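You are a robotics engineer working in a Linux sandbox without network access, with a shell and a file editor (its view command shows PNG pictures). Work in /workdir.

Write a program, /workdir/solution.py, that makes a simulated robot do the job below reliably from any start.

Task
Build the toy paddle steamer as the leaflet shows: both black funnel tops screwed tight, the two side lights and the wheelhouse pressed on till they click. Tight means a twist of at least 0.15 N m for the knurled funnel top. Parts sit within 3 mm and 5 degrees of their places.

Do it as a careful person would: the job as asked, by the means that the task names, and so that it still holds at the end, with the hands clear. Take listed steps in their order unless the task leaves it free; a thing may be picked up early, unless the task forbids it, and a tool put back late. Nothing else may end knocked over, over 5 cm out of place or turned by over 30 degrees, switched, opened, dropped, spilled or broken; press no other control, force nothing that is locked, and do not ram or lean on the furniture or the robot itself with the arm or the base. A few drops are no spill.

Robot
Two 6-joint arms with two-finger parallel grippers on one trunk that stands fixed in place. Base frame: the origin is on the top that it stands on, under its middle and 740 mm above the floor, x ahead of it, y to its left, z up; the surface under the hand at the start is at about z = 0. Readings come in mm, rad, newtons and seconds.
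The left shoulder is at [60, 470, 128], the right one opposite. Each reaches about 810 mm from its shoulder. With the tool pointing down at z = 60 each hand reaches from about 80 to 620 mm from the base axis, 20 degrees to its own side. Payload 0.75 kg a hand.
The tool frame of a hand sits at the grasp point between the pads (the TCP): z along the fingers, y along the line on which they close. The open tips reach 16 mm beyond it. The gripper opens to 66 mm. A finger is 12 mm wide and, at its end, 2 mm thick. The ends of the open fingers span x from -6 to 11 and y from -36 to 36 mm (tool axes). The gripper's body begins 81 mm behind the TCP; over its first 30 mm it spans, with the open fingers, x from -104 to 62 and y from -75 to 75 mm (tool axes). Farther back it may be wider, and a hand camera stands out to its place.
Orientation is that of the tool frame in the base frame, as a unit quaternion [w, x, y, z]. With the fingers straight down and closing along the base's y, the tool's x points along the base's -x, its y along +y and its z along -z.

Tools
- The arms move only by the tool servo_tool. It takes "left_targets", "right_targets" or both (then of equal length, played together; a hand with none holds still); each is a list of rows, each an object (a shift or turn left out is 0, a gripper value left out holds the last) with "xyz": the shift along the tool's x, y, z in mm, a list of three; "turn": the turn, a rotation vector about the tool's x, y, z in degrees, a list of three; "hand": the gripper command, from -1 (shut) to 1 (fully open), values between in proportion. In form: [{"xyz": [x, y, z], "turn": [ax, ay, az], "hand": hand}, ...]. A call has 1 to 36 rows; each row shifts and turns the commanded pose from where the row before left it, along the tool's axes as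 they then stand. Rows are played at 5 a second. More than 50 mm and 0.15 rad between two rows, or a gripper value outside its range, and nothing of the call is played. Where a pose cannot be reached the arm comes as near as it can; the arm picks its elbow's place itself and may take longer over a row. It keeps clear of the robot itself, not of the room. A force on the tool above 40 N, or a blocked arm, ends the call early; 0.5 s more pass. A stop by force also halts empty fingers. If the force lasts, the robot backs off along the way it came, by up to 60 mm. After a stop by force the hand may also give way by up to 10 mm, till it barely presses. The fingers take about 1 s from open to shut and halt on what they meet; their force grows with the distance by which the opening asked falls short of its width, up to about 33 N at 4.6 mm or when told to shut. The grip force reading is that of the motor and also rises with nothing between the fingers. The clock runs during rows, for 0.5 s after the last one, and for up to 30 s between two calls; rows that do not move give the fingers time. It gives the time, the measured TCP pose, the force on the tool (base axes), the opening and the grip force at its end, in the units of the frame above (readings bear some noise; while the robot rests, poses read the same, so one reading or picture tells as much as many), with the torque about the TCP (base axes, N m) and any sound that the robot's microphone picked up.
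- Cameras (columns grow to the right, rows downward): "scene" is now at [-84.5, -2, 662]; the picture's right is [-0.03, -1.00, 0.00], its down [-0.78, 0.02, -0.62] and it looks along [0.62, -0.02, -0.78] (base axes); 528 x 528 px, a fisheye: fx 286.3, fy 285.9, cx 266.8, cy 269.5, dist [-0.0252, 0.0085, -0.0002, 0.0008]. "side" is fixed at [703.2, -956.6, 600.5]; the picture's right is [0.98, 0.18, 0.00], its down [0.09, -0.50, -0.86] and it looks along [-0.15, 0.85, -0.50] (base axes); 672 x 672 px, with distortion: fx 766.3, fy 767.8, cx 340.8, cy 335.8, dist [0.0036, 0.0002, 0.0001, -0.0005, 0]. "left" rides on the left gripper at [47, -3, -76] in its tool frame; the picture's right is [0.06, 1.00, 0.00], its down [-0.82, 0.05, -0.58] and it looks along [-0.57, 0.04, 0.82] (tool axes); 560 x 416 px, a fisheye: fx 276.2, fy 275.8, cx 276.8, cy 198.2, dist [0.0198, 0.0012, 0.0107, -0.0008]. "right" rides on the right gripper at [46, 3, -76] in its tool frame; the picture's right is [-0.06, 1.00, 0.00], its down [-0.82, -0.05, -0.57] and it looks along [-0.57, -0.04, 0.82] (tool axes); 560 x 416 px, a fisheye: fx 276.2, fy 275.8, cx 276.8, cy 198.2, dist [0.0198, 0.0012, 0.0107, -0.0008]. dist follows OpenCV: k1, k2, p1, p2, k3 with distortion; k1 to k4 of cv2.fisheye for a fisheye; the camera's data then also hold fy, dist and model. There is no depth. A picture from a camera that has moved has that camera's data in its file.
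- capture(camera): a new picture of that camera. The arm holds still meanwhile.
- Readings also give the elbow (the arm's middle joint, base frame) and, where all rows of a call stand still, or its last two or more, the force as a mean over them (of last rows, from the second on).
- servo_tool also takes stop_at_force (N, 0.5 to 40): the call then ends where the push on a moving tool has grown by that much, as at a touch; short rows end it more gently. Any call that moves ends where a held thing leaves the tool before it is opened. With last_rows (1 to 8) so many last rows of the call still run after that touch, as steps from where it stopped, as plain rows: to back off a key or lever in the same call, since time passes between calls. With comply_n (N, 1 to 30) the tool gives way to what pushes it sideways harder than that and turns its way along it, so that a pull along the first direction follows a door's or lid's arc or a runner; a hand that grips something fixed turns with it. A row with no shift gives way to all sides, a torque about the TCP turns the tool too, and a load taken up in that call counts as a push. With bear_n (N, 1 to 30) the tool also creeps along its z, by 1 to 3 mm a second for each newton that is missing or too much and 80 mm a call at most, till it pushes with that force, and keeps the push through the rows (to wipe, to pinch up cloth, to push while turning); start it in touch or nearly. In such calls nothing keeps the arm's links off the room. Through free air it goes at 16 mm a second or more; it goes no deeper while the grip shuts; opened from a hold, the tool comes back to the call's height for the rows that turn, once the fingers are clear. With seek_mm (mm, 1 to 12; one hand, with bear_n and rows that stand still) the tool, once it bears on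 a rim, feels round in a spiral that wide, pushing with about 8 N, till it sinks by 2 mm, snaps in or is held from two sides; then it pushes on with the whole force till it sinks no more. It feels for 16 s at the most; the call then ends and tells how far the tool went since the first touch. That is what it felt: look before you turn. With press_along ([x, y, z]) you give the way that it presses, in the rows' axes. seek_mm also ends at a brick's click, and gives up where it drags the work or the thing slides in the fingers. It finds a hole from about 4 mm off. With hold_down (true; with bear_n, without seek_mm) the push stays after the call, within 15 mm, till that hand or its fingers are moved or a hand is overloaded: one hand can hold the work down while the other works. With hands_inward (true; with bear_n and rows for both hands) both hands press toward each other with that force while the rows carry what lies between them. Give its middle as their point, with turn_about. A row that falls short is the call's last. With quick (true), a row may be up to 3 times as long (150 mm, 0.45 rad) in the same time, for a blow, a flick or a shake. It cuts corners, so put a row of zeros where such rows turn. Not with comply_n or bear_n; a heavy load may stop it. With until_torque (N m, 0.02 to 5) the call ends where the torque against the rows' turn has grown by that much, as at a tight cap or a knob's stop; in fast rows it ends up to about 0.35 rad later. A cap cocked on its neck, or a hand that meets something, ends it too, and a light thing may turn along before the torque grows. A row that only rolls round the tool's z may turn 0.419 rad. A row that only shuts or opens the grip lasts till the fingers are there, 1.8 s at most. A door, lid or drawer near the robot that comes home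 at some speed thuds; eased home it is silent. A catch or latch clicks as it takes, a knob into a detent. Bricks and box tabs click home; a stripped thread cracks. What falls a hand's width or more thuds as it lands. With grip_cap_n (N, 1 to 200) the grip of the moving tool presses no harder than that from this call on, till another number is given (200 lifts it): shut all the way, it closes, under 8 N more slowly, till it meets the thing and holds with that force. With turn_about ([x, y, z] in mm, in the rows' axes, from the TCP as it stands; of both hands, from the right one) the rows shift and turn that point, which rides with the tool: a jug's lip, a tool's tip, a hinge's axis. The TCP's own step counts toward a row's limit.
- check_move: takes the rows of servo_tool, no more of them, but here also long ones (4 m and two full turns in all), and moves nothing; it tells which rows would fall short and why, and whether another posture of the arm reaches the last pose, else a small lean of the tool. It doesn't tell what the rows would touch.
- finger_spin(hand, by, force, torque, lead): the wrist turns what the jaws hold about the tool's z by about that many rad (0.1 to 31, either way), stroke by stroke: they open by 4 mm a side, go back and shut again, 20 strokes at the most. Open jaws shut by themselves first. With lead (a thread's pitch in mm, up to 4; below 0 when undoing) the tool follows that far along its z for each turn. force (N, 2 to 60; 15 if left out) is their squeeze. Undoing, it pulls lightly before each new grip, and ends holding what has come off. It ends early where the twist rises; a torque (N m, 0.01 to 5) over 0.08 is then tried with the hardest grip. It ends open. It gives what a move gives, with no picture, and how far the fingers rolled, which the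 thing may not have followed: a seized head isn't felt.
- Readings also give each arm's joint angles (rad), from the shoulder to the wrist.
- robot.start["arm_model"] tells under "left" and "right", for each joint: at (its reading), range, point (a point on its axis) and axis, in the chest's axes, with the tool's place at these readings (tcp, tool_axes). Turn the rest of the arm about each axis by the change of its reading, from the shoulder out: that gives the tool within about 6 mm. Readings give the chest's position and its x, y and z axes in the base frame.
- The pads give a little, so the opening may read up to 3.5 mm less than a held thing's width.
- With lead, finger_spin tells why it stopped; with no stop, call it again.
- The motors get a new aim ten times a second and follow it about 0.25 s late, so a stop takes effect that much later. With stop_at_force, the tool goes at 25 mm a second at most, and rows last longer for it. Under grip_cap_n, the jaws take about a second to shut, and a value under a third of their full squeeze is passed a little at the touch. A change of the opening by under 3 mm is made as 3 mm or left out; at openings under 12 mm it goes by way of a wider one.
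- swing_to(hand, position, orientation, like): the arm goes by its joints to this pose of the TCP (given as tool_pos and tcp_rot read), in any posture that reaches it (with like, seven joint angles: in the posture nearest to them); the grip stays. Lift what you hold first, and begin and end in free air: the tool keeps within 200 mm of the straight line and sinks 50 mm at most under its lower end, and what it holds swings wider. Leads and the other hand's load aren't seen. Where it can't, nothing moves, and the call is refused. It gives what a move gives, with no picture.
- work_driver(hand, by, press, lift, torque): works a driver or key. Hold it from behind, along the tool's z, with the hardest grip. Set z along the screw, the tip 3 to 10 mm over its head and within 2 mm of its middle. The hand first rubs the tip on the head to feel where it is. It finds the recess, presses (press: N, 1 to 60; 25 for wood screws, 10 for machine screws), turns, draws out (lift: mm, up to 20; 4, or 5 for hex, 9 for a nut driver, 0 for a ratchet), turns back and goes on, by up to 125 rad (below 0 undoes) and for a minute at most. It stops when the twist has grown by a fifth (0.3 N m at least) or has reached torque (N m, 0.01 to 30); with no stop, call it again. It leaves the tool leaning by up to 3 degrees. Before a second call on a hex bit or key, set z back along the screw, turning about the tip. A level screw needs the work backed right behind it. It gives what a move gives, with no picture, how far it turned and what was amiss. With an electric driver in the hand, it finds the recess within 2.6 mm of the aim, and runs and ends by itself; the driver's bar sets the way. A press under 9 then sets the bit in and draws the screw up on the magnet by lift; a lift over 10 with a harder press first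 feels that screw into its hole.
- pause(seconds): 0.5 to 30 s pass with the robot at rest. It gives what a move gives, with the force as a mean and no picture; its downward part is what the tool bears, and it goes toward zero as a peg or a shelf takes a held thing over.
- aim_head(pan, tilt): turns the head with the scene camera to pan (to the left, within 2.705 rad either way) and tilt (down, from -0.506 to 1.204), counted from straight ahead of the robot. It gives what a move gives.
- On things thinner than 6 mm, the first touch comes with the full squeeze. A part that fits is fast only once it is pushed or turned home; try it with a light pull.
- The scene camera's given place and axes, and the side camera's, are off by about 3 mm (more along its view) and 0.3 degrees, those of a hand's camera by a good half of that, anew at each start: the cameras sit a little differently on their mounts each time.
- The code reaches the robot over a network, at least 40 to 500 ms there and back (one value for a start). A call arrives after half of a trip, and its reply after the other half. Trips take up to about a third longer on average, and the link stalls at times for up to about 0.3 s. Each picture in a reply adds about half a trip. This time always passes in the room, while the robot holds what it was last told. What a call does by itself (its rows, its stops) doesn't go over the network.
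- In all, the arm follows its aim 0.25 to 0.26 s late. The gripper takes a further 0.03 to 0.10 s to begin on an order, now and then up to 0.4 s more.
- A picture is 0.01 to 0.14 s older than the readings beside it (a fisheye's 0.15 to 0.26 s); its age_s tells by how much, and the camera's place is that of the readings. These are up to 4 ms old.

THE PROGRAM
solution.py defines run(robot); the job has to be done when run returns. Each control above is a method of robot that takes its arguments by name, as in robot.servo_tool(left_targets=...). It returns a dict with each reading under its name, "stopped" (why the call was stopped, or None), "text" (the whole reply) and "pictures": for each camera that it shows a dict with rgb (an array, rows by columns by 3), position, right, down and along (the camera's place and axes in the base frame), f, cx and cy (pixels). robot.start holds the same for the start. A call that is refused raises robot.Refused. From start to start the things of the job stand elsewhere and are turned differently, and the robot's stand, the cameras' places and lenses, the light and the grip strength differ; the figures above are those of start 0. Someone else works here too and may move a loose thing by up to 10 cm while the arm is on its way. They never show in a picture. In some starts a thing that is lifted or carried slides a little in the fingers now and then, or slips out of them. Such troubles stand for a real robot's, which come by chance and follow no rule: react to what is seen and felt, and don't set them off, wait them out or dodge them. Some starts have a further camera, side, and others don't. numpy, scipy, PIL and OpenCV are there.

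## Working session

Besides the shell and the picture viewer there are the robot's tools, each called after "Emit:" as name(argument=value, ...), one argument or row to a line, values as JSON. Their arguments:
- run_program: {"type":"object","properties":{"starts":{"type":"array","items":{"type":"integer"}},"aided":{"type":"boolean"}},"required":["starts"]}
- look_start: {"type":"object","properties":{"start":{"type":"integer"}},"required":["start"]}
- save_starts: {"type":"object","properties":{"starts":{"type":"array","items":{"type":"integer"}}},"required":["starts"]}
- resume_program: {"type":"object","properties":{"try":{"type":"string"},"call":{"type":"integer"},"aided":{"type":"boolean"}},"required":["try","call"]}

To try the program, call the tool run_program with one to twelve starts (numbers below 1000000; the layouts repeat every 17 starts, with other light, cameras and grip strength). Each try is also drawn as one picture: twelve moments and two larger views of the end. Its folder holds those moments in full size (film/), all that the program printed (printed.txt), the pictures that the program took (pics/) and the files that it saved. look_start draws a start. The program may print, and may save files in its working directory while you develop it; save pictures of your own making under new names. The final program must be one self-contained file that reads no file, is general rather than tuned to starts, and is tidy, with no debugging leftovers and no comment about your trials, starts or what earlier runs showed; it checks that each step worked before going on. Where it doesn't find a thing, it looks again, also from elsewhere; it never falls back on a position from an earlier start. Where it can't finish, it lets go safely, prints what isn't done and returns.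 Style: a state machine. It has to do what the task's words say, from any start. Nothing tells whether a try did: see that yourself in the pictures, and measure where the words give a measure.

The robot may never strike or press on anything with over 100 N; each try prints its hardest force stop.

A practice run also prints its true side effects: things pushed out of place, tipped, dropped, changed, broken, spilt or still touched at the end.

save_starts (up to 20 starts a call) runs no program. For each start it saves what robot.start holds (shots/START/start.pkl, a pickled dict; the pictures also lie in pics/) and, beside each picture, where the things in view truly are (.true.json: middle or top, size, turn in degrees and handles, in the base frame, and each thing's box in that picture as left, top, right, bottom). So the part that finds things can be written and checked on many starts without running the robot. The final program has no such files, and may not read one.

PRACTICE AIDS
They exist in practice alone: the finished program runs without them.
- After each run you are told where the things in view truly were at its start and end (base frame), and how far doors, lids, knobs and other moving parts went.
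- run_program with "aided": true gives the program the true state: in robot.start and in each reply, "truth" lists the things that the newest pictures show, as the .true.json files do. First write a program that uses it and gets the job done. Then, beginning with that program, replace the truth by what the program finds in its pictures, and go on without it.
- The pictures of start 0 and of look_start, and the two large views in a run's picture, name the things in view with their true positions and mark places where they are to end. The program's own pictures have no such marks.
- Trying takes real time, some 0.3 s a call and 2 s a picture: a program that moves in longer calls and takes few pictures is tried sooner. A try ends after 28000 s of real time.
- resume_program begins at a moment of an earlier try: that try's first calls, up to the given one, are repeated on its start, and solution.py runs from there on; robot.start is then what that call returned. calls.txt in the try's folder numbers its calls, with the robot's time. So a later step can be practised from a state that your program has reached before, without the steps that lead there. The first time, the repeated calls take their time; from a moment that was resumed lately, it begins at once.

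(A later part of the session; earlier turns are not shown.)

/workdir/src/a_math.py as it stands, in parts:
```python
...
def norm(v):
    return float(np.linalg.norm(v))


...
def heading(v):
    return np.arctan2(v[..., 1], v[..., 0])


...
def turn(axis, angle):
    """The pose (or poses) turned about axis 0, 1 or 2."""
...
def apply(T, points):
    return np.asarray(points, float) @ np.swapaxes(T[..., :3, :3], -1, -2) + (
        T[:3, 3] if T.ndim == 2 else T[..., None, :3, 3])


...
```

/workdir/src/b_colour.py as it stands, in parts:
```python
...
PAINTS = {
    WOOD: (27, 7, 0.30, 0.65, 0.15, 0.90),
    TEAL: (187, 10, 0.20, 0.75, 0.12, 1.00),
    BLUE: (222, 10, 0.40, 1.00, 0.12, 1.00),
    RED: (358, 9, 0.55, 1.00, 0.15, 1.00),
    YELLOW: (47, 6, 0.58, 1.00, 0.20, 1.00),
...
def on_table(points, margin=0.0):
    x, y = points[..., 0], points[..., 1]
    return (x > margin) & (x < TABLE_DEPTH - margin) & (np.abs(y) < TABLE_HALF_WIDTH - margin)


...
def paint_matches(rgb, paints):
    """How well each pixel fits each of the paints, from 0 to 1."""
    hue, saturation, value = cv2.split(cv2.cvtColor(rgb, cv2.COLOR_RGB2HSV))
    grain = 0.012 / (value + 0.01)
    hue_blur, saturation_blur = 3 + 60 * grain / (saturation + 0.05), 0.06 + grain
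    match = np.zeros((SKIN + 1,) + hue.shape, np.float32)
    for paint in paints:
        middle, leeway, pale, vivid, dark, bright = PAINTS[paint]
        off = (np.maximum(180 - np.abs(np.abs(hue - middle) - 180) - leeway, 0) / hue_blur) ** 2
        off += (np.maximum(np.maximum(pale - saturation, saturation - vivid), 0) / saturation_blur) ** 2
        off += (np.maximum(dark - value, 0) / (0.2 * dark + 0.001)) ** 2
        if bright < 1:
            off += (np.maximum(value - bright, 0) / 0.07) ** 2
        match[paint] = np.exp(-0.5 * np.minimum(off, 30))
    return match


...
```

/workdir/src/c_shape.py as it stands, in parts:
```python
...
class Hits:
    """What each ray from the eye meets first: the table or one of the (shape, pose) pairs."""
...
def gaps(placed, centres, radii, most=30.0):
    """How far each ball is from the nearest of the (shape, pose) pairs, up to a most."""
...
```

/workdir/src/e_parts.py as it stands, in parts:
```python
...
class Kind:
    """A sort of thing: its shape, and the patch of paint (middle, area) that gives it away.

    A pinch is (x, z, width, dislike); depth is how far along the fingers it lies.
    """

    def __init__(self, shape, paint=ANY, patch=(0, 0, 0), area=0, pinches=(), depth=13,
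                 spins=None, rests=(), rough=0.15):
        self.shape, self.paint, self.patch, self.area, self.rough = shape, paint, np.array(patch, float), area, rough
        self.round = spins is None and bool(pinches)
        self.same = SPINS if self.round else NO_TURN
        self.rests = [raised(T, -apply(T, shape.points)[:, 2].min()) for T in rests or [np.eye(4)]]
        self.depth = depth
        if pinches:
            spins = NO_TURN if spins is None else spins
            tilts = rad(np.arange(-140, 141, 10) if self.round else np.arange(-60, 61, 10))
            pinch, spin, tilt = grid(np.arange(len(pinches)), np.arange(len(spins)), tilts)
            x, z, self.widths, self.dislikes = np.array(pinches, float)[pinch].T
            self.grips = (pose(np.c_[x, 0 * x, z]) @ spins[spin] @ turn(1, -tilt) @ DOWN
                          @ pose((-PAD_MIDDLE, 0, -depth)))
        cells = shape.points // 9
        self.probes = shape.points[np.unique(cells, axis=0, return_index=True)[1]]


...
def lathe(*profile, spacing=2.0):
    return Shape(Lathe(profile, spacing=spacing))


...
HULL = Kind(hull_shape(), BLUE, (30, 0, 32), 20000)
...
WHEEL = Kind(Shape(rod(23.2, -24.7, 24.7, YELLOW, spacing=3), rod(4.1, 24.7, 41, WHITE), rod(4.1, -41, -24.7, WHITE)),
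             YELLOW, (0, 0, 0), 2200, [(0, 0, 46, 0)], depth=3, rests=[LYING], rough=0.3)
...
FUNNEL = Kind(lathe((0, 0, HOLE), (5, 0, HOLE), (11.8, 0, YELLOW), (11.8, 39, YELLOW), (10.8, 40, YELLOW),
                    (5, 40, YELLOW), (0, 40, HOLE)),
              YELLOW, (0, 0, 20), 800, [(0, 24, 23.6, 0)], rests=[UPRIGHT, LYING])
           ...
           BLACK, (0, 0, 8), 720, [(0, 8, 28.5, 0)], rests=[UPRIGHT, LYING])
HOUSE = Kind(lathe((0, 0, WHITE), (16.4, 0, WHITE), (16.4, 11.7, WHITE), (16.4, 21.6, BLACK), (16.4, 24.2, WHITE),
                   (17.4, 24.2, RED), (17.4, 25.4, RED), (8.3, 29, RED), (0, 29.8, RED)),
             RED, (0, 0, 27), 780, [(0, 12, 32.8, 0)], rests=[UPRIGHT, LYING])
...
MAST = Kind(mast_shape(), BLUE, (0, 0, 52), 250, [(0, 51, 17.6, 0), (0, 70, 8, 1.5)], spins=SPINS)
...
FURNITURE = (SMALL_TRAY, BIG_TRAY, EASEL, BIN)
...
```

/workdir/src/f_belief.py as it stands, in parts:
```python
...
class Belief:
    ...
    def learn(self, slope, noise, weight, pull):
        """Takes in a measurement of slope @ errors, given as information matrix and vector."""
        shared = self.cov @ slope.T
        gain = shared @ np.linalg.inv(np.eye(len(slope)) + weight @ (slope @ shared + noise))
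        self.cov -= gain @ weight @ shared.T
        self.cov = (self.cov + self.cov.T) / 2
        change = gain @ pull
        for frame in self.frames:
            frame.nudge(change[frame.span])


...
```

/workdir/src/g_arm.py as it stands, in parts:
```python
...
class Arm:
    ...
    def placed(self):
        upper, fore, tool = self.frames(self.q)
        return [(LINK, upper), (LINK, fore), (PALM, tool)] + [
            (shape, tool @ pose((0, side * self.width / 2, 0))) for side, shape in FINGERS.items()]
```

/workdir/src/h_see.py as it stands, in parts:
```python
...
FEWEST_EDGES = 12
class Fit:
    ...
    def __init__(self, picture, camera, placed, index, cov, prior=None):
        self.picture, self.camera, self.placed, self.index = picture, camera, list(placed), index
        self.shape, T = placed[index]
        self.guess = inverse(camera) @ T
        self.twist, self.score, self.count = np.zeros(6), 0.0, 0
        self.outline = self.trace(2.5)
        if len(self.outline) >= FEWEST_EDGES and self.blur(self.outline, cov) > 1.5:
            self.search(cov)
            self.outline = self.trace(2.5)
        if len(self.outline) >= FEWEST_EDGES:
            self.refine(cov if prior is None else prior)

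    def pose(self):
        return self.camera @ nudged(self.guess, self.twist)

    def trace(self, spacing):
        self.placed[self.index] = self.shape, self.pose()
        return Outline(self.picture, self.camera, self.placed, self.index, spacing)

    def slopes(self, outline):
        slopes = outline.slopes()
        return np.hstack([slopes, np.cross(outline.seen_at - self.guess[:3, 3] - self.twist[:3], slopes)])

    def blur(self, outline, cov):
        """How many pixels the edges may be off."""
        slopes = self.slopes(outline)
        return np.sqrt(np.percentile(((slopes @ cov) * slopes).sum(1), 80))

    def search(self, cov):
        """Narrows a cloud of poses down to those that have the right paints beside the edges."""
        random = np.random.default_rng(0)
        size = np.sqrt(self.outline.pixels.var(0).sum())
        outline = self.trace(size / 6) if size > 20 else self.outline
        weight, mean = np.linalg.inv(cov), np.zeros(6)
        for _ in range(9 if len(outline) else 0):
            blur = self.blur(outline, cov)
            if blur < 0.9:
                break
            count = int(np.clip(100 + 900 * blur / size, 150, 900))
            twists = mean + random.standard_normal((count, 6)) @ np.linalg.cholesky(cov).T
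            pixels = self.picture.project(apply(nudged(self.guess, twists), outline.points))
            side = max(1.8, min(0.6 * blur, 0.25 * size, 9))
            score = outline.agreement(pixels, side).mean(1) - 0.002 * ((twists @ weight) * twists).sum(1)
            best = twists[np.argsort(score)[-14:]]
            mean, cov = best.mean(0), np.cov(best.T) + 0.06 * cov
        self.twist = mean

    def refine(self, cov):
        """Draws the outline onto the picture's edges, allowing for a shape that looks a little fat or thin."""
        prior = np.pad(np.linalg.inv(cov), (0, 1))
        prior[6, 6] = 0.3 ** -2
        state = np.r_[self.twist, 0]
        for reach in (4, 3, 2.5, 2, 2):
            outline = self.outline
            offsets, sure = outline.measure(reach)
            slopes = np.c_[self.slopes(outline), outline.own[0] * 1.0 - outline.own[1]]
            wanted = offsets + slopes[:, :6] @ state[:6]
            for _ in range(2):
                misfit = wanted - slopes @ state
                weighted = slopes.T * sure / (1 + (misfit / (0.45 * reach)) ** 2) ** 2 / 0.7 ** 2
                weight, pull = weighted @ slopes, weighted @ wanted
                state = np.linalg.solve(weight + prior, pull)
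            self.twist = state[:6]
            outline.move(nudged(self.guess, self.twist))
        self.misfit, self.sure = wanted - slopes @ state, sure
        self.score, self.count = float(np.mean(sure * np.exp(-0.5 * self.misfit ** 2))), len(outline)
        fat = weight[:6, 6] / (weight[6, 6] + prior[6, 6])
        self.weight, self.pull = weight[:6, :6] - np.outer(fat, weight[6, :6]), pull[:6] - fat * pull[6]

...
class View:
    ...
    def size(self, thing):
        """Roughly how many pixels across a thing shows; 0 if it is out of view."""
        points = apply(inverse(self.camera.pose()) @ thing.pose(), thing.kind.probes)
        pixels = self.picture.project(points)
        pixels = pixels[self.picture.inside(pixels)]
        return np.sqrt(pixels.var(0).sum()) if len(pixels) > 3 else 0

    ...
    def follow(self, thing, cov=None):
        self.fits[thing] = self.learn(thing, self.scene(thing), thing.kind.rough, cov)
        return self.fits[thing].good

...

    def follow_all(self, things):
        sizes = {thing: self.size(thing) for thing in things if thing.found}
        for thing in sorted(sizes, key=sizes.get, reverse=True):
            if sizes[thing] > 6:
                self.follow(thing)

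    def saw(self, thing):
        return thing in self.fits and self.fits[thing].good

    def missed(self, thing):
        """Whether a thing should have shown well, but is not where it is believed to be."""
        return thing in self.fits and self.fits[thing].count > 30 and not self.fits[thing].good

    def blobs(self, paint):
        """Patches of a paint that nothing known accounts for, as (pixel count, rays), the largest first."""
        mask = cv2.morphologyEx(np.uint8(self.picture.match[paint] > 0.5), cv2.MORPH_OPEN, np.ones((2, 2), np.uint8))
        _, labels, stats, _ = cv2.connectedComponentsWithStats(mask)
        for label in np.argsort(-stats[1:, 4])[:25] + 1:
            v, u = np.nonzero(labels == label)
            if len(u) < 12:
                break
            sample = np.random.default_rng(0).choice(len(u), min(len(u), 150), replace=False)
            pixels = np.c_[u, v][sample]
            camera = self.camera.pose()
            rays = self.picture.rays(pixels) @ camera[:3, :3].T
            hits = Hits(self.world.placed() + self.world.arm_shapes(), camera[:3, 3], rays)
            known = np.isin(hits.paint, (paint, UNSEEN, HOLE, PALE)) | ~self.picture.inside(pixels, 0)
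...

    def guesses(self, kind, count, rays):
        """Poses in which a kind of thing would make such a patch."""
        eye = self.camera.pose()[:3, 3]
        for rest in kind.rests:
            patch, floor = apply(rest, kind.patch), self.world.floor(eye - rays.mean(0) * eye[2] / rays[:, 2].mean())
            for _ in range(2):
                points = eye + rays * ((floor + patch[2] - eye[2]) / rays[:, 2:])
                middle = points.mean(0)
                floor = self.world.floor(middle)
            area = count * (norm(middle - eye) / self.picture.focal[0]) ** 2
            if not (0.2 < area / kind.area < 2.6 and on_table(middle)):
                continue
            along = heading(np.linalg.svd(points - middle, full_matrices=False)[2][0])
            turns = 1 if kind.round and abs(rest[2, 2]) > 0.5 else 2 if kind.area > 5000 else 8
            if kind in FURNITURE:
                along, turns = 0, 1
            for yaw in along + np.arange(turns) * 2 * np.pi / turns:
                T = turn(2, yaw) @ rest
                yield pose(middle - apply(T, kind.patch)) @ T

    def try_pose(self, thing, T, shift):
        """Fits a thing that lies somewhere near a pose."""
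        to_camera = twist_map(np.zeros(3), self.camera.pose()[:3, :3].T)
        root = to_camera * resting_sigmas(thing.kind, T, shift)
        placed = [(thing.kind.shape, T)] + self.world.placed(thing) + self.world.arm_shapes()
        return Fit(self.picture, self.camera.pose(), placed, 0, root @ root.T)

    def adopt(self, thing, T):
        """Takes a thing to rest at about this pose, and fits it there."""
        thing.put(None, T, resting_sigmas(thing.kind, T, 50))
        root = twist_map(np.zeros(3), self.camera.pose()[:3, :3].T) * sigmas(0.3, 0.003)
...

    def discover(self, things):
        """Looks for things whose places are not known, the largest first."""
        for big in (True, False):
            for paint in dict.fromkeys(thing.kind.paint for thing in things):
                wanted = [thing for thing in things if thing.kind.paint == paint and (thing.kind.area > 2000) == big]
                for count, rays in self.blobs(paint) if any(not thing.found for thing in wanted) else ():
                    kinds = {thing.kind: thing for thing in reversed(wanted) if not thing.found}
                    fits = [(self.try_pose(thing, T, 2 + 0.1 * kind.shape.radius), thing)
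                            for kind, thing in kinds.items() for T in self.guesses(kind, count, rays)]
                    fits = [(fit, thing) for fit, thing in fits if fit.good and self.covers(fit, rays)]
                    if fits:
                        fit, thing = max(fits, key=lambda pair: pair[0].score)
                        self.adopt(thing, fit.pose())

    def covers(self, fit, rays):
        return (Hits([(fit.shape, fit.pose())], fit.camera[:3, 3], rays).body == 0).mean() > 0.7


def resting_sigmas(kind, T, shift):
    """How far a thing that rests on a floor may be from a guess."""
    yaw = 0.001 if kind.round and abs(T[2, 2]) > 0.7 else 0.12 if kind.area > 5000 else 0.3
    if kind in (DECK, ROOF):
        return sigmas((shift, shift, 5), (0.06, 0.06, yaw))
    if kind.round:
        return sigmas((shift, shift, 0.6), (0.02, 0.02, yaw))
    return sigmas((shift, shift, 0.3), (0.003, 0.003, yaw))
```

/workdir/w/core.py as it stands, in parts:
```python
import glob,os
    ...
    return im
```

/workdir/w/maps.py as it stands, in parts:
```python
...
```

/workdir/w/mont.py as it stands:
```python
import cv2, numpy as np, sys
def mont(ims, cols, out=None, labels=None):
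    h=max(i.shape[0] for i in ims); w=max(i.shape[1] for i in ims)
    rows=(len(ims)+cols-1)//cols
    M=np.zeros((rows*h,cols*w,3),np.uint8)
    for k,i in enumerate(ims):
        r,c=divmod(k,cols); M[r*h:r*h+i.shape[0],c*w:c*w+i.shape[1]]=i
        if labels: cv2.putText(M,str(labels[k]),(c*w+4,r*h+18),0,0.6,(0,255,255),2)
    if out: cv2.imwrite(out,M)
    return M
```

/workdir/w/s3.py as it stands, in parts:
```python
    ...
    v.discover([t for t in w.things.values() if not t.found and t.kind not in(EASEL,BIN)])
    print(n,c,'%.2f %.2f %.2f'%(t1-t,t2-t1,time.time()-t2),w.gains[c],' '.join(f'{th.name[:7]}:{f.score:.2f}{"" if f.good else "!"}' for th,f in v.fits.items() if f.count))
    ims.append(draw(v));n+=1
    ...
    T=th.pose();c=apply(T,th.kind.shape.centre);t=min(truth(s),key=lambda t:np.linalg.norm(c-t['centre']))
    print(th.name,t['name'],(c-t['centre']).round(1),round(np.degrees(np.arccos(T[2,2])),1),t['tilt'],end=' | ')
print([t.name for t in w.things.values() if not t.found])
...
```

```bash
cd /workdir/src; python - <<'E'
s=open('b_colour.py').read()
a=s.index('    WOOD: (27');b=s.index('}\nUSUAL')
s=s[:a]+'''    WOOD: (28, 5, 0.30, 0.70, 0.15, 0.85),
    TEAL: (189, 7, 0.20, 0.70, 0.08, 1.00),
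    BLUE: (220, 7, 0.30, 1.00, 0.09, 1.00),
    RED: (1, 6, 0.45, 1.00, 0.12, 1.00),
    YELLOW: (44, 8, 0.58, 1.00, 0.15, 1.00),
    TAN: (40, 4, 0.33, 0.62, 0.45, 1.00),
    GREEN: (130, 16, 0.33, 1.00, 0.09, 1.00),
    ORANGE: (24, 5, 0.70, 1.00, 0.50, 1.00),
    WHITE: (0, 180, 0.00, 0.18, 0.35, 1.00),
    GREY: (0, 180, 0.00, 0.28, 0.10, 0.60),
    PALE: (0, 180, 0.00, 0.25, 0.15, 1.00),
    BLACK: (0, 180, 0.00, 1.00, 0.00, 0.24),
    SKIN: (26, 8, 0.25, 0.60, 0.22, 1.00),
'''+s[b:]
s=s.replace("= 3 + 60 * grain","= 2 + 60 * grain")
open('b_colour.py','w').write(s)

s=open('e_parts.py').read()
s=s.replace('''    """A sort of thing: its shape, and the patch of paint (middle, area) that gives it away.

    A pinch is (x, z, width, dislike); depth is how far along the fingers it lies.
    """

    def __init__(self, shape, paint=ANY, patch=(0, 0, 0), area=0, pinches=(), depth=13,
                 spins=None, rests=(), rough=0.15):
        self.shape, self.paint, self.patch, self.area, self.rough = shape, paint, np.array(patch, float), area, rough
''','''    """A sort of thing: its shape, the patches of paint that give it away, and its grips.

    A patch is {paint: (x, z, area)}. A pinch is (x, z, width, dislike); depth is how far
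    along the fingers it lies. Rough is how far the shape may be from the real one.
    """

    def __init__(self, shape, patches, pinches=(), depth=13, spins=None, rests=(), rough=0.15):
        self.shape, self.patches, self.rough = shape, patches, rough
        self.large = shape.radius > 65
''')
import re
s=re.sub(r"(paint|BLUE|GREY|YELLOW|TAN|WHITE|BLACK|RED|ORANGE|TEAL|PALE), \((\d+), 0, ([\d.]+)\), (\d+)",r"{\1: (\2, \3, \4)}",s)
s=s.replace("{GREY: (0, 21, 950)}","{ORANGE: (0, 41, 115), GREY: (0, 21, 950)}")
s=s.replace("lathe((0, 0, WHITE), (16.4, 0, WHITE), (16.4, 11.7, WHITE), (16.4, 21.6, BLACK), (16.4, 24.2, WHITE)","lathe((0, 0, PALE), (16.4, 0, PALE), (16.4, 11.7, PALE), (16.4, 21.6, BLACK), (16.4, 24.2, PALE)")
open('e_parts.py','w').write(s)

s=open('h_see.py').read()
a=s.index('    def guesses');b=s.index('    def try_pose')
s=s[:a]+'''    def guesses(self, kind, paint, count, rays):
        """Poses in which a kind of thing would make such a patch."""
        eye = self.camera.pose()[:3, 3]
        x, z, usual_area = kind.patches[paint]
        for rest in kind.rests:
            height, floor = apply(rest, (x, 0, z))[2], 0
            for _ in range(3):
                points = eye + rays * ((floor + height - eye[2]) / rays[:, 2:])
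                middle = points.mean(0)
                floor = self.world.floor(middle)
            area = count * (norm(middle - eye) / self.picture.focal[0]) ** 2
            if not (0.25 < area / usual_area < 2.4 and on_table(middle)):
                continue
            along = heading(np.linalg.svd(points - middle, full_matrices=False)[2][0])
            turns = 1 if kind.round and abs(rest[2, 2]) > 0.5 else 2 if kind.large else 8
            for yaw in [0] if kind in FURNITURE else along + np.arange(turns) * 2 * np.pi / turns:
                T = turn(2, yaw) @ rest
                yield pose(middle - apply(T, (x, 0, z))) @ T

'''+s[b:]
a=s.index('    def discover');b=s.index('def resting_sigmas')
s=s[:a]+'''    def discover(self, things):
        """Looks for things whose places are not known, the large ones first."""
        for large in (True, False):
            for paint in PAINTS:
                wanted = [thing for thing in things if paint in thing.kind.patches and thing.kind.large == large]
                for count, rays in self.blobs(paint) if any(not thing.found for thing in wanted) else ():
                    kinds = {thing.kind: thing for thing in reversed(wanted) if not thing.found}
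                    fits = [(self.try_pose(thing, T, 2 + 0.1 * kind.shape.radius), thing)
                            for kind, thing in kinds.items() for T in self.guesses(kind, paint, count, rays)]
                    fits = [(fit, thing) for fit, thing in fits if self.convincing(fit, thing, rays)]
                    if fits:
                        fit, thing = max(fits, key=lambda pair: pair[0].score)
                        self.adopt(thing, fit.pose())

    def convincing(self, fit, thing, rays):
        """Whether a fit is good, covers the patch, and leaves the thing outside all others."""
        T = fit.pose()
        if not fit.good or (Hits([(fit.shape, T)], fit.camera[:3, 3], rays).body == 0).mean() < 0.7:
            return False
        if thing.kind in FURNITURE:
            return True
        room = gaps(self.world.placed(thing), apply(T, thing.kind.probes), 0).min()
        return room > -4 and (thing.kind.large or fit.score > 0.42 + 4 / fit.count)


'''+s[b:]
s=s.replace("0.12 if kind.area > 5000 else 0.3","0.12 if kind.large else 0.3")
open('h_see.py','w').write(s)
E
grep -n "Kind(" -A1 e_parts.py | cut -c1-170 | tail -42
cd ../w; python - <<'E'
s=open('s3.py').read()
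s=s.replace("    print(n,c,","    for th in [w.things[k] for k in('red light','green light')]:\n        T=th.pose()\n        if v.saw(th) and abs(T[2,2])<.5:\n            m=apply(T,(0,0,11.4));R=pose(m)@turn(2,np.pi)@pose(-m)@T;a,b=v.try_pose(th,T,1.5),v.try_pose(th,R,1.5);alt.setdefault(th.name,[]).append((int(norm(m-v.camera.pose()[:3,3])),round(a.score,2),round(b.score,2)))\n    tt+=time.time()-t\n    if 0:print(n,c,").replace("ims=[];","ims=[];alt={};tt=0;")
s=s.replace("    print(th.name,t['name'],","    if th.kind not in FURNITURE and (np.linalg.norm(c-t['centre'])>4 or abs(np.degrees(np.arccos(T[2,2]))-t['tilt'])>2): print(th.name,t['name'],")
s+="print(alt,tt)\n"
open('s3.py','w').write(s)
E
for s in 0 3 6 9; do python s3.py $s; done
```

```text
84:    return Kind(shape, {paint: (0, 11, 300)}, [(0, 10, 16, 0)], rests=[UPRIGHT, LYING])
85-
--
90:    return Kind(shape, {paint: (0, 11, 280)}, [(0, 13, 18.5, 0), (0, 33, 16.5, 1.5)], rests=[UPRIGHT, LYING])
91-
--
100:HULL = Kind(hull_shape(), {BLUE: (30, 32, 20000)})
101:BOILER = Kind(lathe((0, 0, GREY), (13.8, 0, GREY), (13.8, 35.5, GREY), (10.8, 41, GREY), (6.1, 41, GREY),
102-                    (0, 41, ORANGE)), {ORANGE: (0, 41, 115), GREY: (0, 21, 950)}, [(0, 31, 28, 0)], rests=[UPRIGHT, LYING])
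103:WHEEL = Kind(Shape(rod(23.2, -24.7, 24.7, YELLOW, spacing=3), rod(4.1, 24.7, 41, WHITE), rod(4.1, -41, -24.7, WHITE)),
104-             {YELLOW: (0, 0, 2200)}, [(0, 0, 46, 0)], depth=3, rests=[LYING], rough=0.3)
105:DECK = Kind(deck_shape(), {TAN: (35, 7, 11000)}, flat_pinches(range(-60, 106, 15), 35, 3.5, 58.4), 15, HALF_TURNS)
106:CABIN = Kind(Shape(prism(rounded(-46.2, 88.1, 23.2, 6), 0, 34, WHITE, BOILER_HOLE, *ROD_HOLES)),
107-             {WHITE: (23, 25, 6500)}, flat_pinches(range(-30, 76, 15), 25, 22, 46.4), 13, HALF_TURNS)
108:ROOF = Kind(Shape(prism(rounded(-52, 94.1, 28, 7.7), 0, 7.2, BLUE, *ROD_HOLES), rod(3.8, 7.2, 17.3, BLUE, 72)),
109-            {BLUE: (21, 6, 7500)}, flat_pinches(range(-30, 76, 15), 21, 3.0, 56), 15, HALF_TURNS)
110:FUNNEL = Kind(lathe((0, 0, HOLE), (5, 0, HOLE), (11.8, 0, YELLOW), (11.8, 39, YELLOW), (10.8, 40, YELLOW),
111-                    (5, 40, YELLOW), (0, 40, HOLE)),
--
113:TOP = Kind(lathe((0, 0, BLACK), (14.25, 0, BLACK), (14.25, 14.5, BLACK), (13.2, 15.5, BLACK), (0, 15.5, BLACK)),
114-           {BLACK: (0, 8, 720)}, [(0, 8, 28.5, 0)], rests=[UPRIGHT, LYING])
115:HOUSE = Kind(lathe((0, 0, PALE), (16.4, 0, PALE), (16.4, 11.7, PALE), (16.4, 21.6, BLACK), (16.4, 24.2, PALE),
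116-                   (17.4, 24.2, RED), (17.4, 25.4, RED), (8.3, 29, RED), (0, 29.8, RED)),
--
118:RING = Kind(lathe(*[(12.7 + 4.5 * np.sin(a), 4.5 - 4.5 * np.cos(a), ORANGE) for a in np.linspace(0, 2 * np.pi, 17)]),
119-            {ORANGE: (0, 4.5, 650)}, [(0, 3.5, 34, 0)], depth=15)
120:MAST = Kind(mast_shape(), {BLUE: (0, 52, 250)}, [(0, 51, 17.6, 0), (0, 70, 8, 1.5)], spins=SPINS)
121:SMALL_TRAY = Kind(tray_shape(130.3, 100.2, rod(9, 4, 24, TEAL, -92, 60)), {TEAL: (0, 5, 42000)}, rough=0.7)
122:BIG_TRAY = Kind(tray_shape(145, 133.2), {TEAL: (0, 5, 50000)}, rough=0.7)
123:EASEL = Kind(Shape(box((0, 188), (-210, 210), (0, 2), PALE, spacing=8),
124-                   Block([(x + t, y, z) for x, z in ((188, 0), (44, 260)) for t in (0, 3) for y in (-210, 210)],
--
126:BIN = Kind(Shape(prism(rounded(-131, 131, 96, 25), 0, 66, BLUE, spacing=8)), {BLUE: (0, 30, 35000)}, rough=5)
127-FURNITURE = (SMALL_TRAY, BIG_TRAY, EASEL, BIN)
boiler toy boiler [-2.2 -3.3 -0.7] 0.2 0 | paddle wheel paddle wheel [-1.9 -5.3 -0.2] 89.7 90 | deck steamer deck [-3.8 -7.1 -4.6] 1.3 1 | cabin steamer cabin [-3.8 -5.5 -0.5] 0.1 0 | roof cabin roof [-3.7 -3.4 -0.5] 0.4 0 | green light green side light [ 5.7 -2.5 -0.4] 89.3 90 | red light red side light [ 7.6 -3.  -0.7] 89.5 90 | aft funnel steamer funnel [ 4.8 -2.4 -0.1] 0.2 0 | fore funnel steamer funnel [ 4.4 -1.9 -0.3] 0.5 0 | aft top knurled funnel top [ 5.8 -2.8 -0.3] 0.3 0 | fore top knurled funnel top [ 5.5 -4.3 -0.4] 0.7 0 | wheelhouse knurled funnel top [-8.2 48.7  6.3] 1.5 0 | sailor toy sailor [ 4.6 -3.  -0.2] 0.2 0 | captain toy captain [ 4.3 -2.8 -0.3] 0.3 0 | life ring life ring [ 5.1 -3.7 -1.1] 0.2 0 | mast flag mast [  6.1 -11.4   0.1] 0.1 0 | ['first bin', 'second bin']
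{'red light': [(325, 0.84, 0.58), (302, 0.89, 0.69), (202, 0.82, 0.57), (218, 0.85, 0.65), (188, 0.61, 0.43), (202, 0.76, 0.51), (284, 0.83, 0.6)], 'green light': [(308, 0.77, 0.7), (291, 0.67, 0.59), (281, 0.61, 0.5), (201, 0.58, 0.44), (177, 0.64, 0.52), (186, 0.59, 0.5), (261, 0.56, 0.62), (494, 0.84, 0.64)]} 10.004710674285889
red light red side light [ 4.1  1.7 -1.6] 0.2 0 | aft funnel steamer funnel [3.6 2.7 0. ] 0.8 0 | aft top knurled funnel top [ 3.9  2.1 -0.4] 0.9 0 | fore top knurled funnel top [ 4.7  2.6 -0.4] 0.6 0 | wheelhouse knurled funnel top [69.5 12.3  6.4] 1.4 0 | sailor toy sailor [ 4.4  2.7 -0.2] 0.2 0 | captain toy captain [ 3.9  2.  -0.5] 0.4 0 | life ring life ring [ 4.8  2.2 -0.7] 0.3 0 | mast flag mast [ 4.4 -6.5  0.3] 0.1 0 | ['first bin', 'second bin']
{'green light': [(338, 0.72, 0.63), (302, 0.6, 0.51), (225, 0.58, 0.44), (236, 0.6, 0.52), (272, 0.52, 0.43), (202, 0.56, 0.44), (196, 0.48, 0.35), (339, 0.48, 0.54), (314, 0.46, 0.39)]} 9.289316177368164
hull steamer hull [10.5  0.2 -0.8] 0.1 0 | boiler toy boiler [ 5.8 -3.3 -0.3] 0.1 0 | paddle wheel paddle wheel [ 5.5 -4.9 -0.1] 90.8 90 | deck steamer deck [17.9 73.4  1.2] 0.8 1 | cabin steamer cabin [ 3.7 -4.8 -0.3] 0.0 0 | roof cabin roof [ 3.8 -3.   0.2] 0.5 0 | green light green side light [12.2 -2.7 -0.5] 89.6 90 | red light red side light [11.8 -1.5 -0.3] 90.0 90 | aft funnel steamer funnel [11.3  1.2 -0.5] 0.4 0 | fore funnel steamer funnel [10.9  1.8 -0.1] 0.3 0 | aft top knurled funnel top [11.5  0.3  0.2] 0.8 0 | fore top knurled funnel top [10.1 -0.2  0.7] 0.6 0 | wheelhouse knurled funnel top [-66.4   2.8   6.2] 1.8 0 | sailor toy sailor [10.6 -0.8 -0.2] 0.2 0 | captain toy captain [13.2  1.  -0.8] 0.2 0 | life ring life ring [12.3 -0.7 -1. ] 0.2 0 | mast flag mast [12.  -8.6  0.2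] 0.1 0 | ['first bin', 'second bin']
{'red light': [(320, 0.87, 0.64), (224, 0.78, 0.5)], 'green light': [(364, 0.71, 0.57), (273, 0.81, 0.59)]} 5.455064058303833
boiler toy boiler [ 4.4  0.5 -2. ] 0.6 0 | paddle wheel paddle wheel [ 4.7  1.1 -2.1] 89.3 90 | deck steamer deck [ 5.2  0.6 -3.2] 13.5 13 | cabin steamer cabin [ 5.4  0.9 -3.3] 0.2 0 | roof cabin roof [ 5.5  0.3 -2.8] 0.5 0 | wheelhouse flag mast [ 63.1   1.4 -35.3] 1.8 0 | mast flag mast [ 1.6 -8.4 -0.1] 0.2 0 | ['first bin', 'second bin']
{'red light': [(329, 0.6, 0.46), (311, 0.77, 0.6), (218, 0.63, 0.43), (220, 0.53, 0.34), (358, 0.65, 0.52), (318, 0.55, 0.39), (369, 0.68, 0.52), (369, 0.6, 0.6), (356, 0.55, 0.35)], 'green light': [(370, 0.62, 0.41), (247, 0.63, 0.5), (263, 0.65, 0.47), (236, 0.59, 0.33), (354, 0.44, 0.34)]} 10.275818347930908
```

```bash
cd /workdir/w; sed -i 's/if 0:print(n,c,/if len(sys.argv)>2:print(n,c,/' s3.py; python s3.py 6 v | cut -c1-230 | head -24
```

```text
0 left 0.03 0.05 1.86 [0.92 0.9  0.9 ] small t:0.42 hull:0.76 captain:0.76 wheelho:0.74 red lig:0.90 green l:0.72 sailor:0.66 life ri:0.79 aft top:0.95 fore to:0.82
1 right 0.04 0.04 0.88 [1.   0.97 0.97] big tra:0.26! hull:0.75 roof:0.53 deck:0.50 cabin:0.85 paddle :0.66 boiler:0.54
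2 left 0.03 0.14 0.58 [0.96 0.93 0.9 ] small t:0.42 hull:0.75 wheelho:0.66 cabin:0.74 paddle :0.41! captain:0.81 fore to:0.94 boiler:0.25! life ri:0.63 mast:0.69 aft fun:0.85 fore fu:0.87
3 right 0.04 0.12 0.00 [1.09 1.02 1.  ] big tra:0.58 deck:0.68 hull:0.58 roof:0.72 cabin:0.83 paddle :0.59 boiler:0.59
4 left 0.03 0.12 0.00 [0.93 0.91 0.91] small t:0.30! mast:0.06! wheelho:0.65 aft top:0.49! aft fun:0.01! captain:0.02! life ri:0.05! green l:0.03!
5 right 0.03 0.07 0.00 [1.1  1.04 1.02] big tra:0.63 deck:0.74 roof:0.72 cabin:0.85 paddle :0.69 boiler:0.60
6 left 0.03 0.10 0.04 [1.03 1.   0.99] small t:0.60 hull:0.79 wheelho:0.71 aft top:0.93 fore to:0.87 captain:0.74 life ri:0.79 sailor:0.70 red lig:0.77 green l:0.80
7 right 0.03 0.07 0.00 [1.13 1.04 1.03] big tra:0.41 roof:0.67 cabin:0.80 paddle :0.67 deck:0.36!
8 left 0.02 0.06 0.00 [0.98 0.97 0.96] small t:0.04! aft top:0.00! life ri:0.00! fore to:0.00! sailor:0.00! red lig:0.00! green l:0.00!
9 right 0.02 0.04 0.00 [1.3  1.2  1.17] big tra:0.65 cabin:0.74 roof:0.58
10 left 0.02 0.09 0.00 [0.97 0.96 0.96] small t:0.09! hull:0.00! aft top:0.03! life ri:0.00! fore to:0.06! wheelho:0.00! sailor:0.00! red lig:0.03! green l:0.00!
11 right 0.03 0.06 0.00 [0.94 0.92 0.92] big tra:0.71 cabin:0.81 paddle :0.67 boiler:0.06!
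12 left 0.03 0.09 0.00 [0.97 0.97 0.97] small t:0.31! hull:0.00! sailor:0.00! fore to:0.00! green l:0.00! red lig:0.00!
13 right 0.02 0.06 0.00 [0.97 0.91 0.89] big tra:0.58 cabin:0.77 paddle :0.57 hull:0.90
14 left 0.02 0.14 0.00 [1.   0.98 0.97] small t:0.14! mast:0.00! aft fun:0.00! fore fu:0.00! wheelho:0.00! captain:0.00! life ri:0.05! sailor:0.00! red lig:0.00! green l:0.00!
15 right 0.02 0.09 0.00 [0.92 0.86 0.83] big tra:0.60 roof:0.60 cabin:0.75 deck:0.07! hull:0.84 paddle :0.58 boiler:0.79
16 left 0.02 0.13 0.00 [1.02 0.99 0.99] hull:0.10! big tra:0.38! deck:0.15! small t:0.21! cabin:0.75 paddle :0.26! sailor:0.00! green l:0.05!
17 left 0.03 0.10 0.00 [0.95 0.93 0.92] hull:0.01! big tra:0.00! deck:0.05! cabin:0.28! paddle :0.03!
18 left 0.02 0.15 0.00 [1.07 1.04 1.03] hull:0.01! deck:0.22! small t:0.07! roof:0.17! boiler:0.00! sailor:0.00! fore to:0.01! green l:0.00!
19 left 0.02 0.14 0.00 [0.98 0.94 0.92] hull:0.02! big tra:0.14! deck:0.00! paddle :0.03! cabin:0.06! roof:0.01! boiler:0.04!
20 right 0.03 0.10 0.00 [1.02 0.94 0.9 ] hull:0.64 small t:0.55 big tra:0.45 paddle :0.09! fore fu:0.58 aft fun:0.69 wheelho:0.41 fore to:0.66 sailor:0.59
21 right 0.02 0.08 0.00 [1.01 0.94 0.91] hull:0.15! small t:0.27! fore fu:0.01! aft fun:0.00! wheelho:0.02! fore to:0.07! sailor:0.01!
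22 right 0.02 0.10 0.00 [0.91 0.83 0.77] hull:0.60 small t:0.61 mast:0.34! fore fu:0.56 wheelho:0.29! fore to:0.61 sailor:0.38! aft top:0.57 captain:0.38!
23 right 0.02 0.15 0.00 [0.98 0.93 0.91] small t:0.40 hull:0.24! big tra:0.17! paddle :0.01! wheelho:0.04! fore to:0.15! sailor:0.00! aft top:0.01! captain:0.05! life ri:0.00!
```

View /workdir/w/t.png

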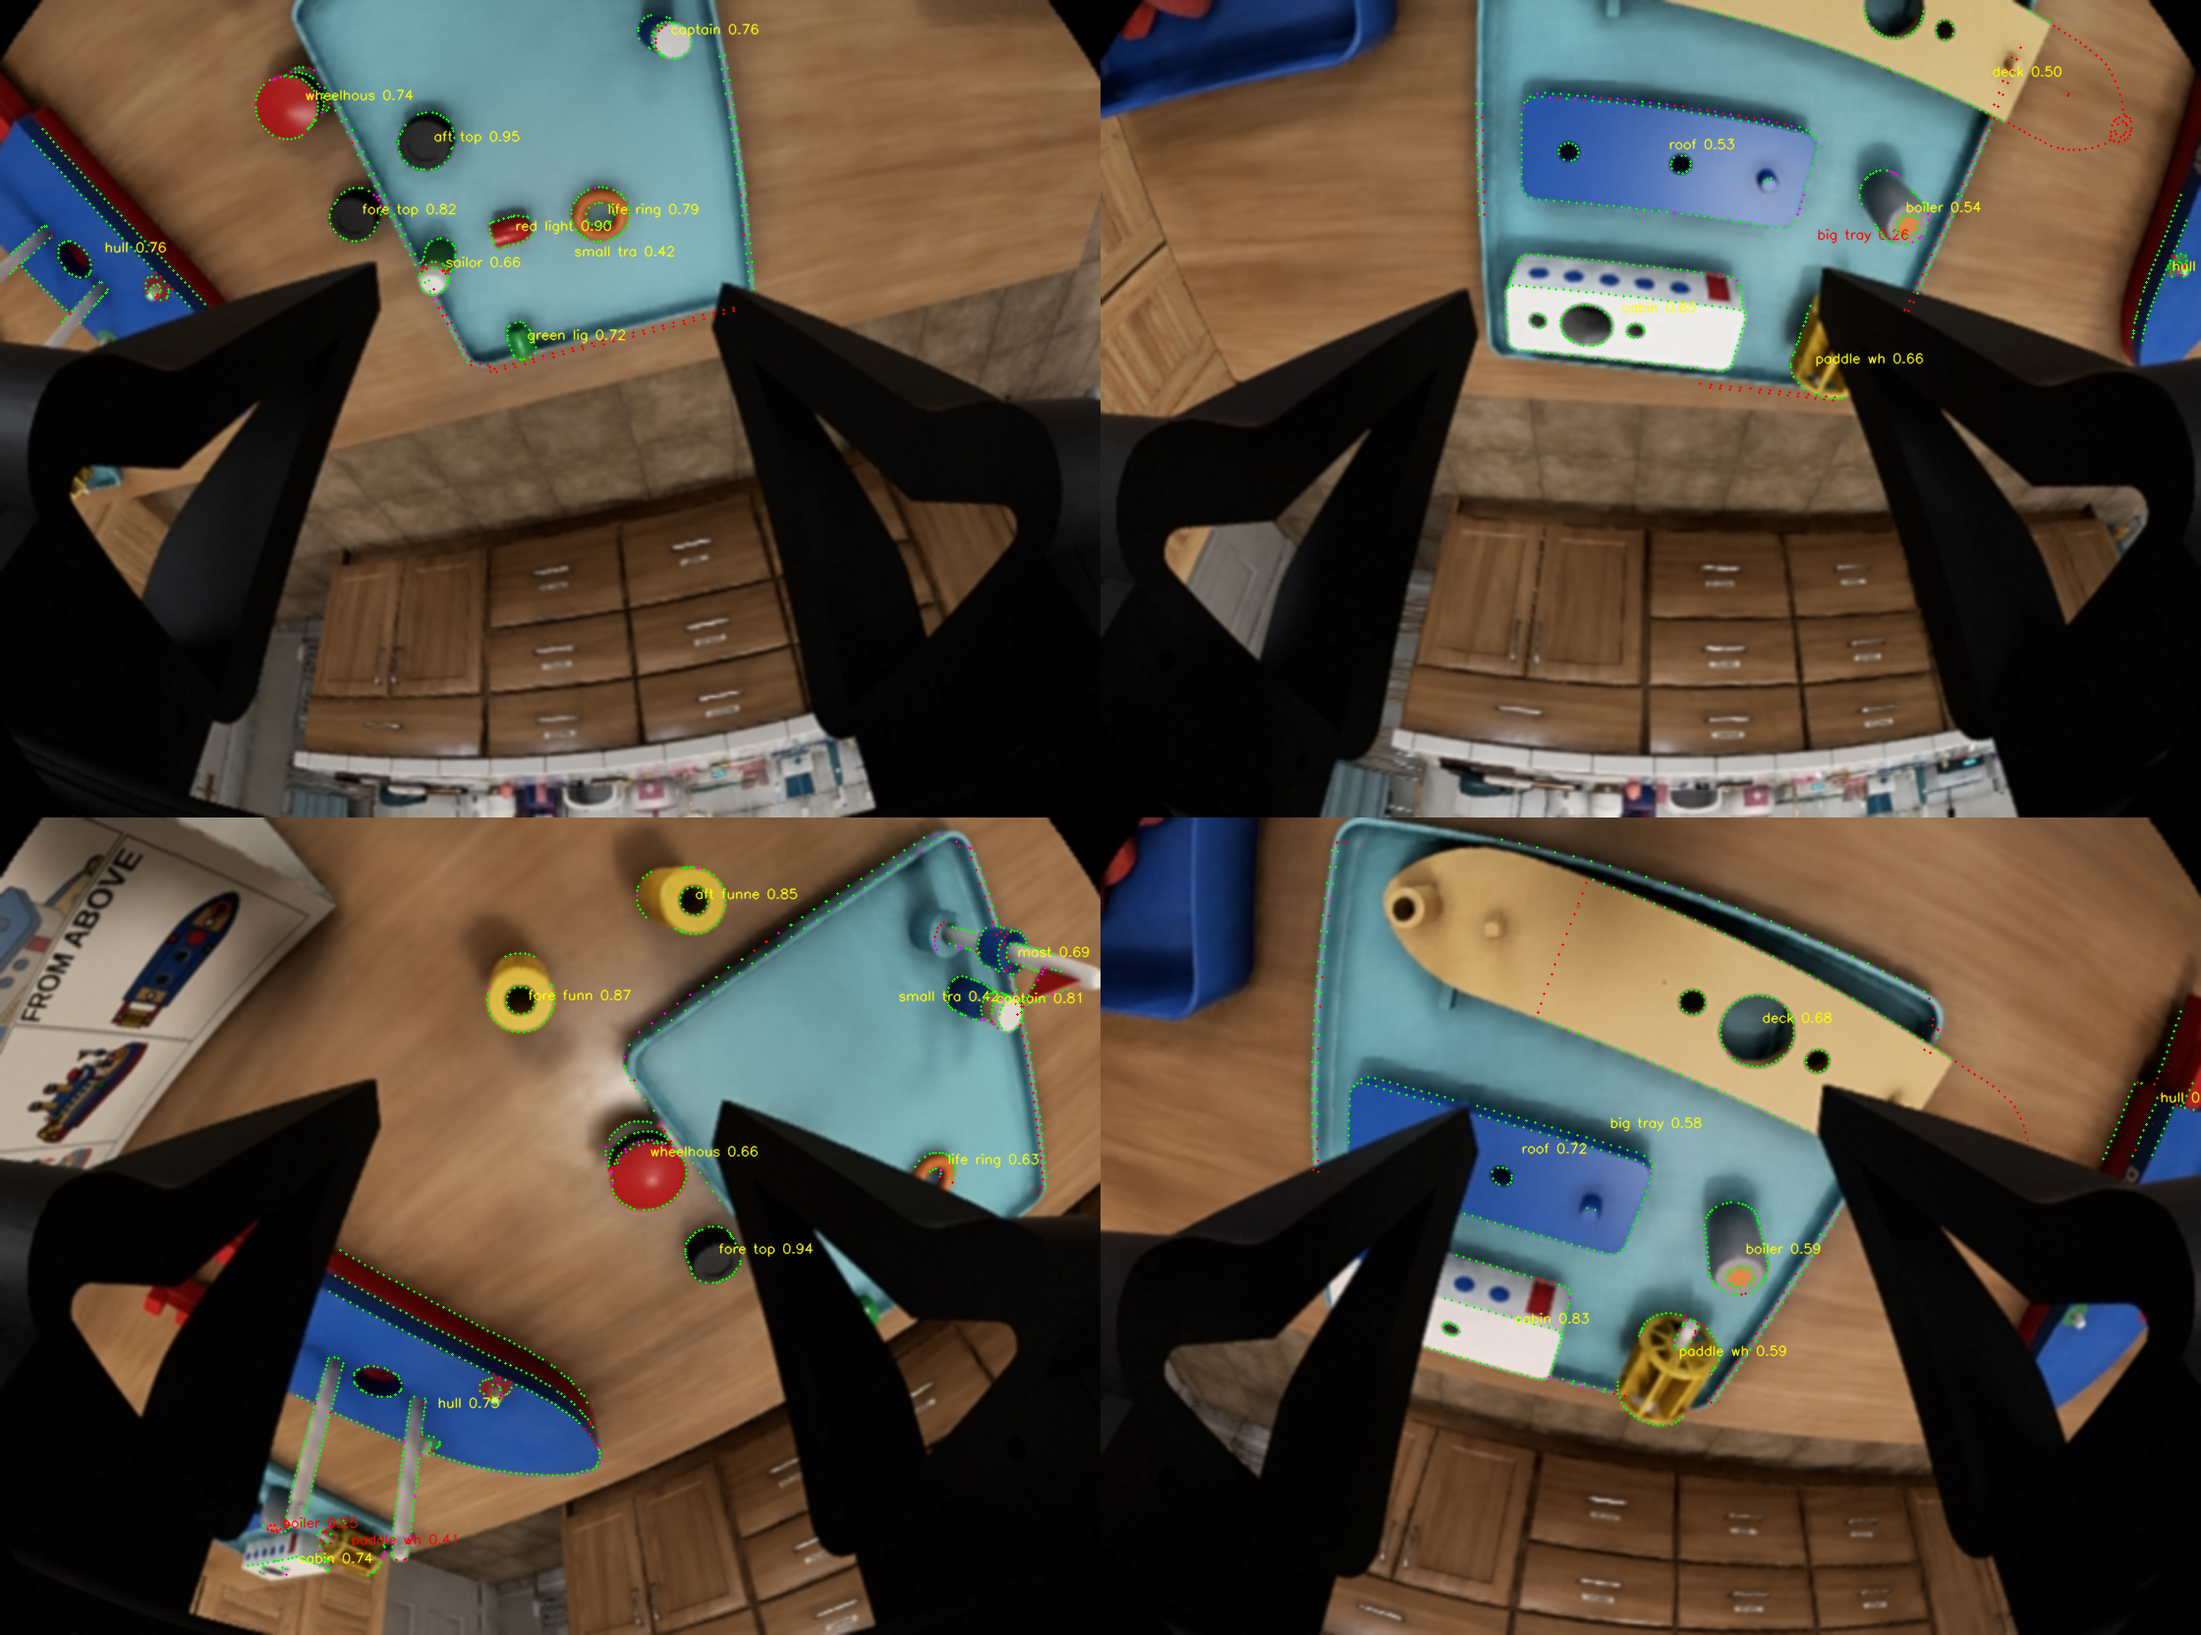

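```bash
cd /workdir/src; python - <<'E'
s=open('h_see.py').read()
s=s.replace('''        if len(self.outline) >= FEWEST_EDGES and self.blur(self.outline, cov) > 1.5:
            self.search(cov)
            self.outline = self.trace(2.5)
        if len(self.outline) >= FEWEST_EDGES:
            self.refine(cov if prior is None else prior)
''','''        blur = self.blur(self.outline, cov) if len(self.outline) >= FEWEST_EDGES else 0
        if blur > 1.5:
            self.search(cov)
            self.outline = self.trace(2.5)
        if len(self.outline) >= FEWEST_EDGES:
            self.refine(cov if prior is None else prior, min(blur, self.size() / 4))
''')
s=s.replace('''    def slopes(self, outline):''','''    def size(self):
        return np.sqrt(self.outline.pixels.var(0).sum())

    def slopes(self, outline):''')
s=s.replace("size = np.sqrt(self.outline.pixels.var(0).sum())\n        outline =","size = self.size()\n        outline =")
s=s.replace("def refine(self, cov):","def refine(self, cov, blur):")
s=s.replace("for reach in (4, 3, 2.5, 2, 2):","for reach in [reach for reach in (10, 7, 5) if reach < blur] + [4, 3, 2, 2]:")
s=s.replace("** 2 / 0.7 ** 2","** 2 / max(0.7, reach / 5) ** 2")
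a=s.index('    def follow_all');b=s.index('    def saw')
s=s[:a]+'''    def follow_all(self, things):
        sizes = {thing: self.size(thing) for thing in things if thing.found}
        for thing in sorted(sizes, key=lambda thing: (thing.kind in FURNITURE, -sizes[thing])):
            if sizes[thing] > 7:
                self.follow(thing)

    def lost(self):
        """Whether most of what should show is missed, so that the camera is not where it is believed to be."""
        things = [thing for thing in self.fits if thing.kind not in FURNITURE]
        return sum(map(self.missed, things)) > max(1, sum(map(self.saw, things)))

    def reconsider(self, thing):
        """Turns a thing end for end if it fits the picture better that way."""
        T = thing.pose()
        if not self.saw(thing) or thing.kind.round and abs(T[2, 2]) > 0.5 or thing.kind in (WHEEL, FUNNEL, MAST):
            return False
        pivots = [apply(T, thing.kind.shape.centre)] + [T[:3, 3]] * thing.kind.large
        up = UP if thing.kind.round else T[:3, 2]
        fits = [self.try_pose(thing, pose(p, rot(np.pi * up)) @ pose(-p) @ T, 1.5) for p in pivots]
        best = max(fits, key=lambda fit: fit.score)
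        if best.good and best.score > self.try_pose(thing, T, 1.5).score + 0.04:
            self.adopt(thing, best.pose())
            return True
        return False

'''+s[b:]
open('h_see.py','w').write(s)
s=open('f_belief.py').read()
s=s.replace("""        change = gain @ pull
""","""        change = gain @ pull
        self.cov += np.diag((0.06 * change) ** 2)
""")
s=s.replace('''"""Takes in a measurement of slope @ errors, given as information matrix and vector."""''','''"""Takes in a measurement of slope @ errors, given as information matrix and vector.

        A large correction leaves a little doubt behind, as the slopes hold only nearby.
        """''')
open('f_belief.py','w').write(s)
s=open('e_parts.py').read()
s=s.replace("rough=0.7","rough=3")
open('e_parts.py','w').write(s)
E
cd ../w; python - <<'E'
s=open('s3.py').read()
a=s.index("    for th in [w.things[k] for k in('red light'");b=s.index("    tt+=")
s=s[:a]+"    for th in list(v.fits):\n        if th.kind not in FURNITURE+(HULL,) and v.size(th)>9 and v.reconsider(th): print('FLIP',n,th.name)\n    if v.lost(): print('LOST',n)\n    ms+=[(n,t.name) for t in v.fits if v.missed(t) and t.kind not in FURNITURE]\n"+s[b:]
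s=s.replace("alt={};","ms=[];").replace("print(alt,tt)","print(ms,tt)")
s=s.replace("print(th.name,t['name'],","print(th.name,").replace("if th.kind not in FURNITURE and (np","if th.kind not in FURNITURE+(HOUSE,MAST) and (np")
open('s3.py','w').write(s)
E
for s in 0 3 6 9; do python s3.py $s; done
```

```text
Traceback (most recent call last):
  File "/workdir/w/s3.py", line 22, in <module>
    if th.kind not in FURNITURE+(HULL,) and v.size(th)>9 and v.reconsider(th): print('FLIP',n,th.name)
                                                             ~~~~~~~~~~~~^^^^
  File "h_see.py", line 149, in reconsider
TypeError: can't multiply sequence by non-int of type 'numpy.bool'
Traceback (most recent call last):
  File "/workdir/w/s3.py", line 22, in <module>
    if th.kind not in FURNITURE+(HULL,) and v.size(th)>9 and v.reconsider(th): print('FLIP',n,th.name)
                                                             ~~~~~~~~~~~~^^^^
  File "h_see.py", line 149, in reconsider
TypeError: can't multiply sequence by non-int of type 'numpy.bool'
Traceback (most recent call last):
  File "/workdir/w/s3.py", line 22, in <module>
    if th.kind not in FURNITURE+(HULL,) and v.size(th)>9 and v.reconsider(th): print('FLIP',n,th.name)
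                                                             ~~~~~~~~~~~~^^^^
  File "h_see.py", line 149, in reconsider
TypeError: can't multiply sequence by non-int of type 'numpy.bool'
Traceback (most recent call last):
  File "/workdir/w/s3.py", line 22, in <module>
    if th.kind not in FURNITURE+(HULL,) and v.size(th)>9 and v.reconsider(th): print('FLIP',n,th.name)
                                                             ~~~~~~~~~~~~^^^^
  File "h_see.py", line 149, in reconsider
TypeError: can't multiply sequence by non-int of type 'numpy.bool'
```

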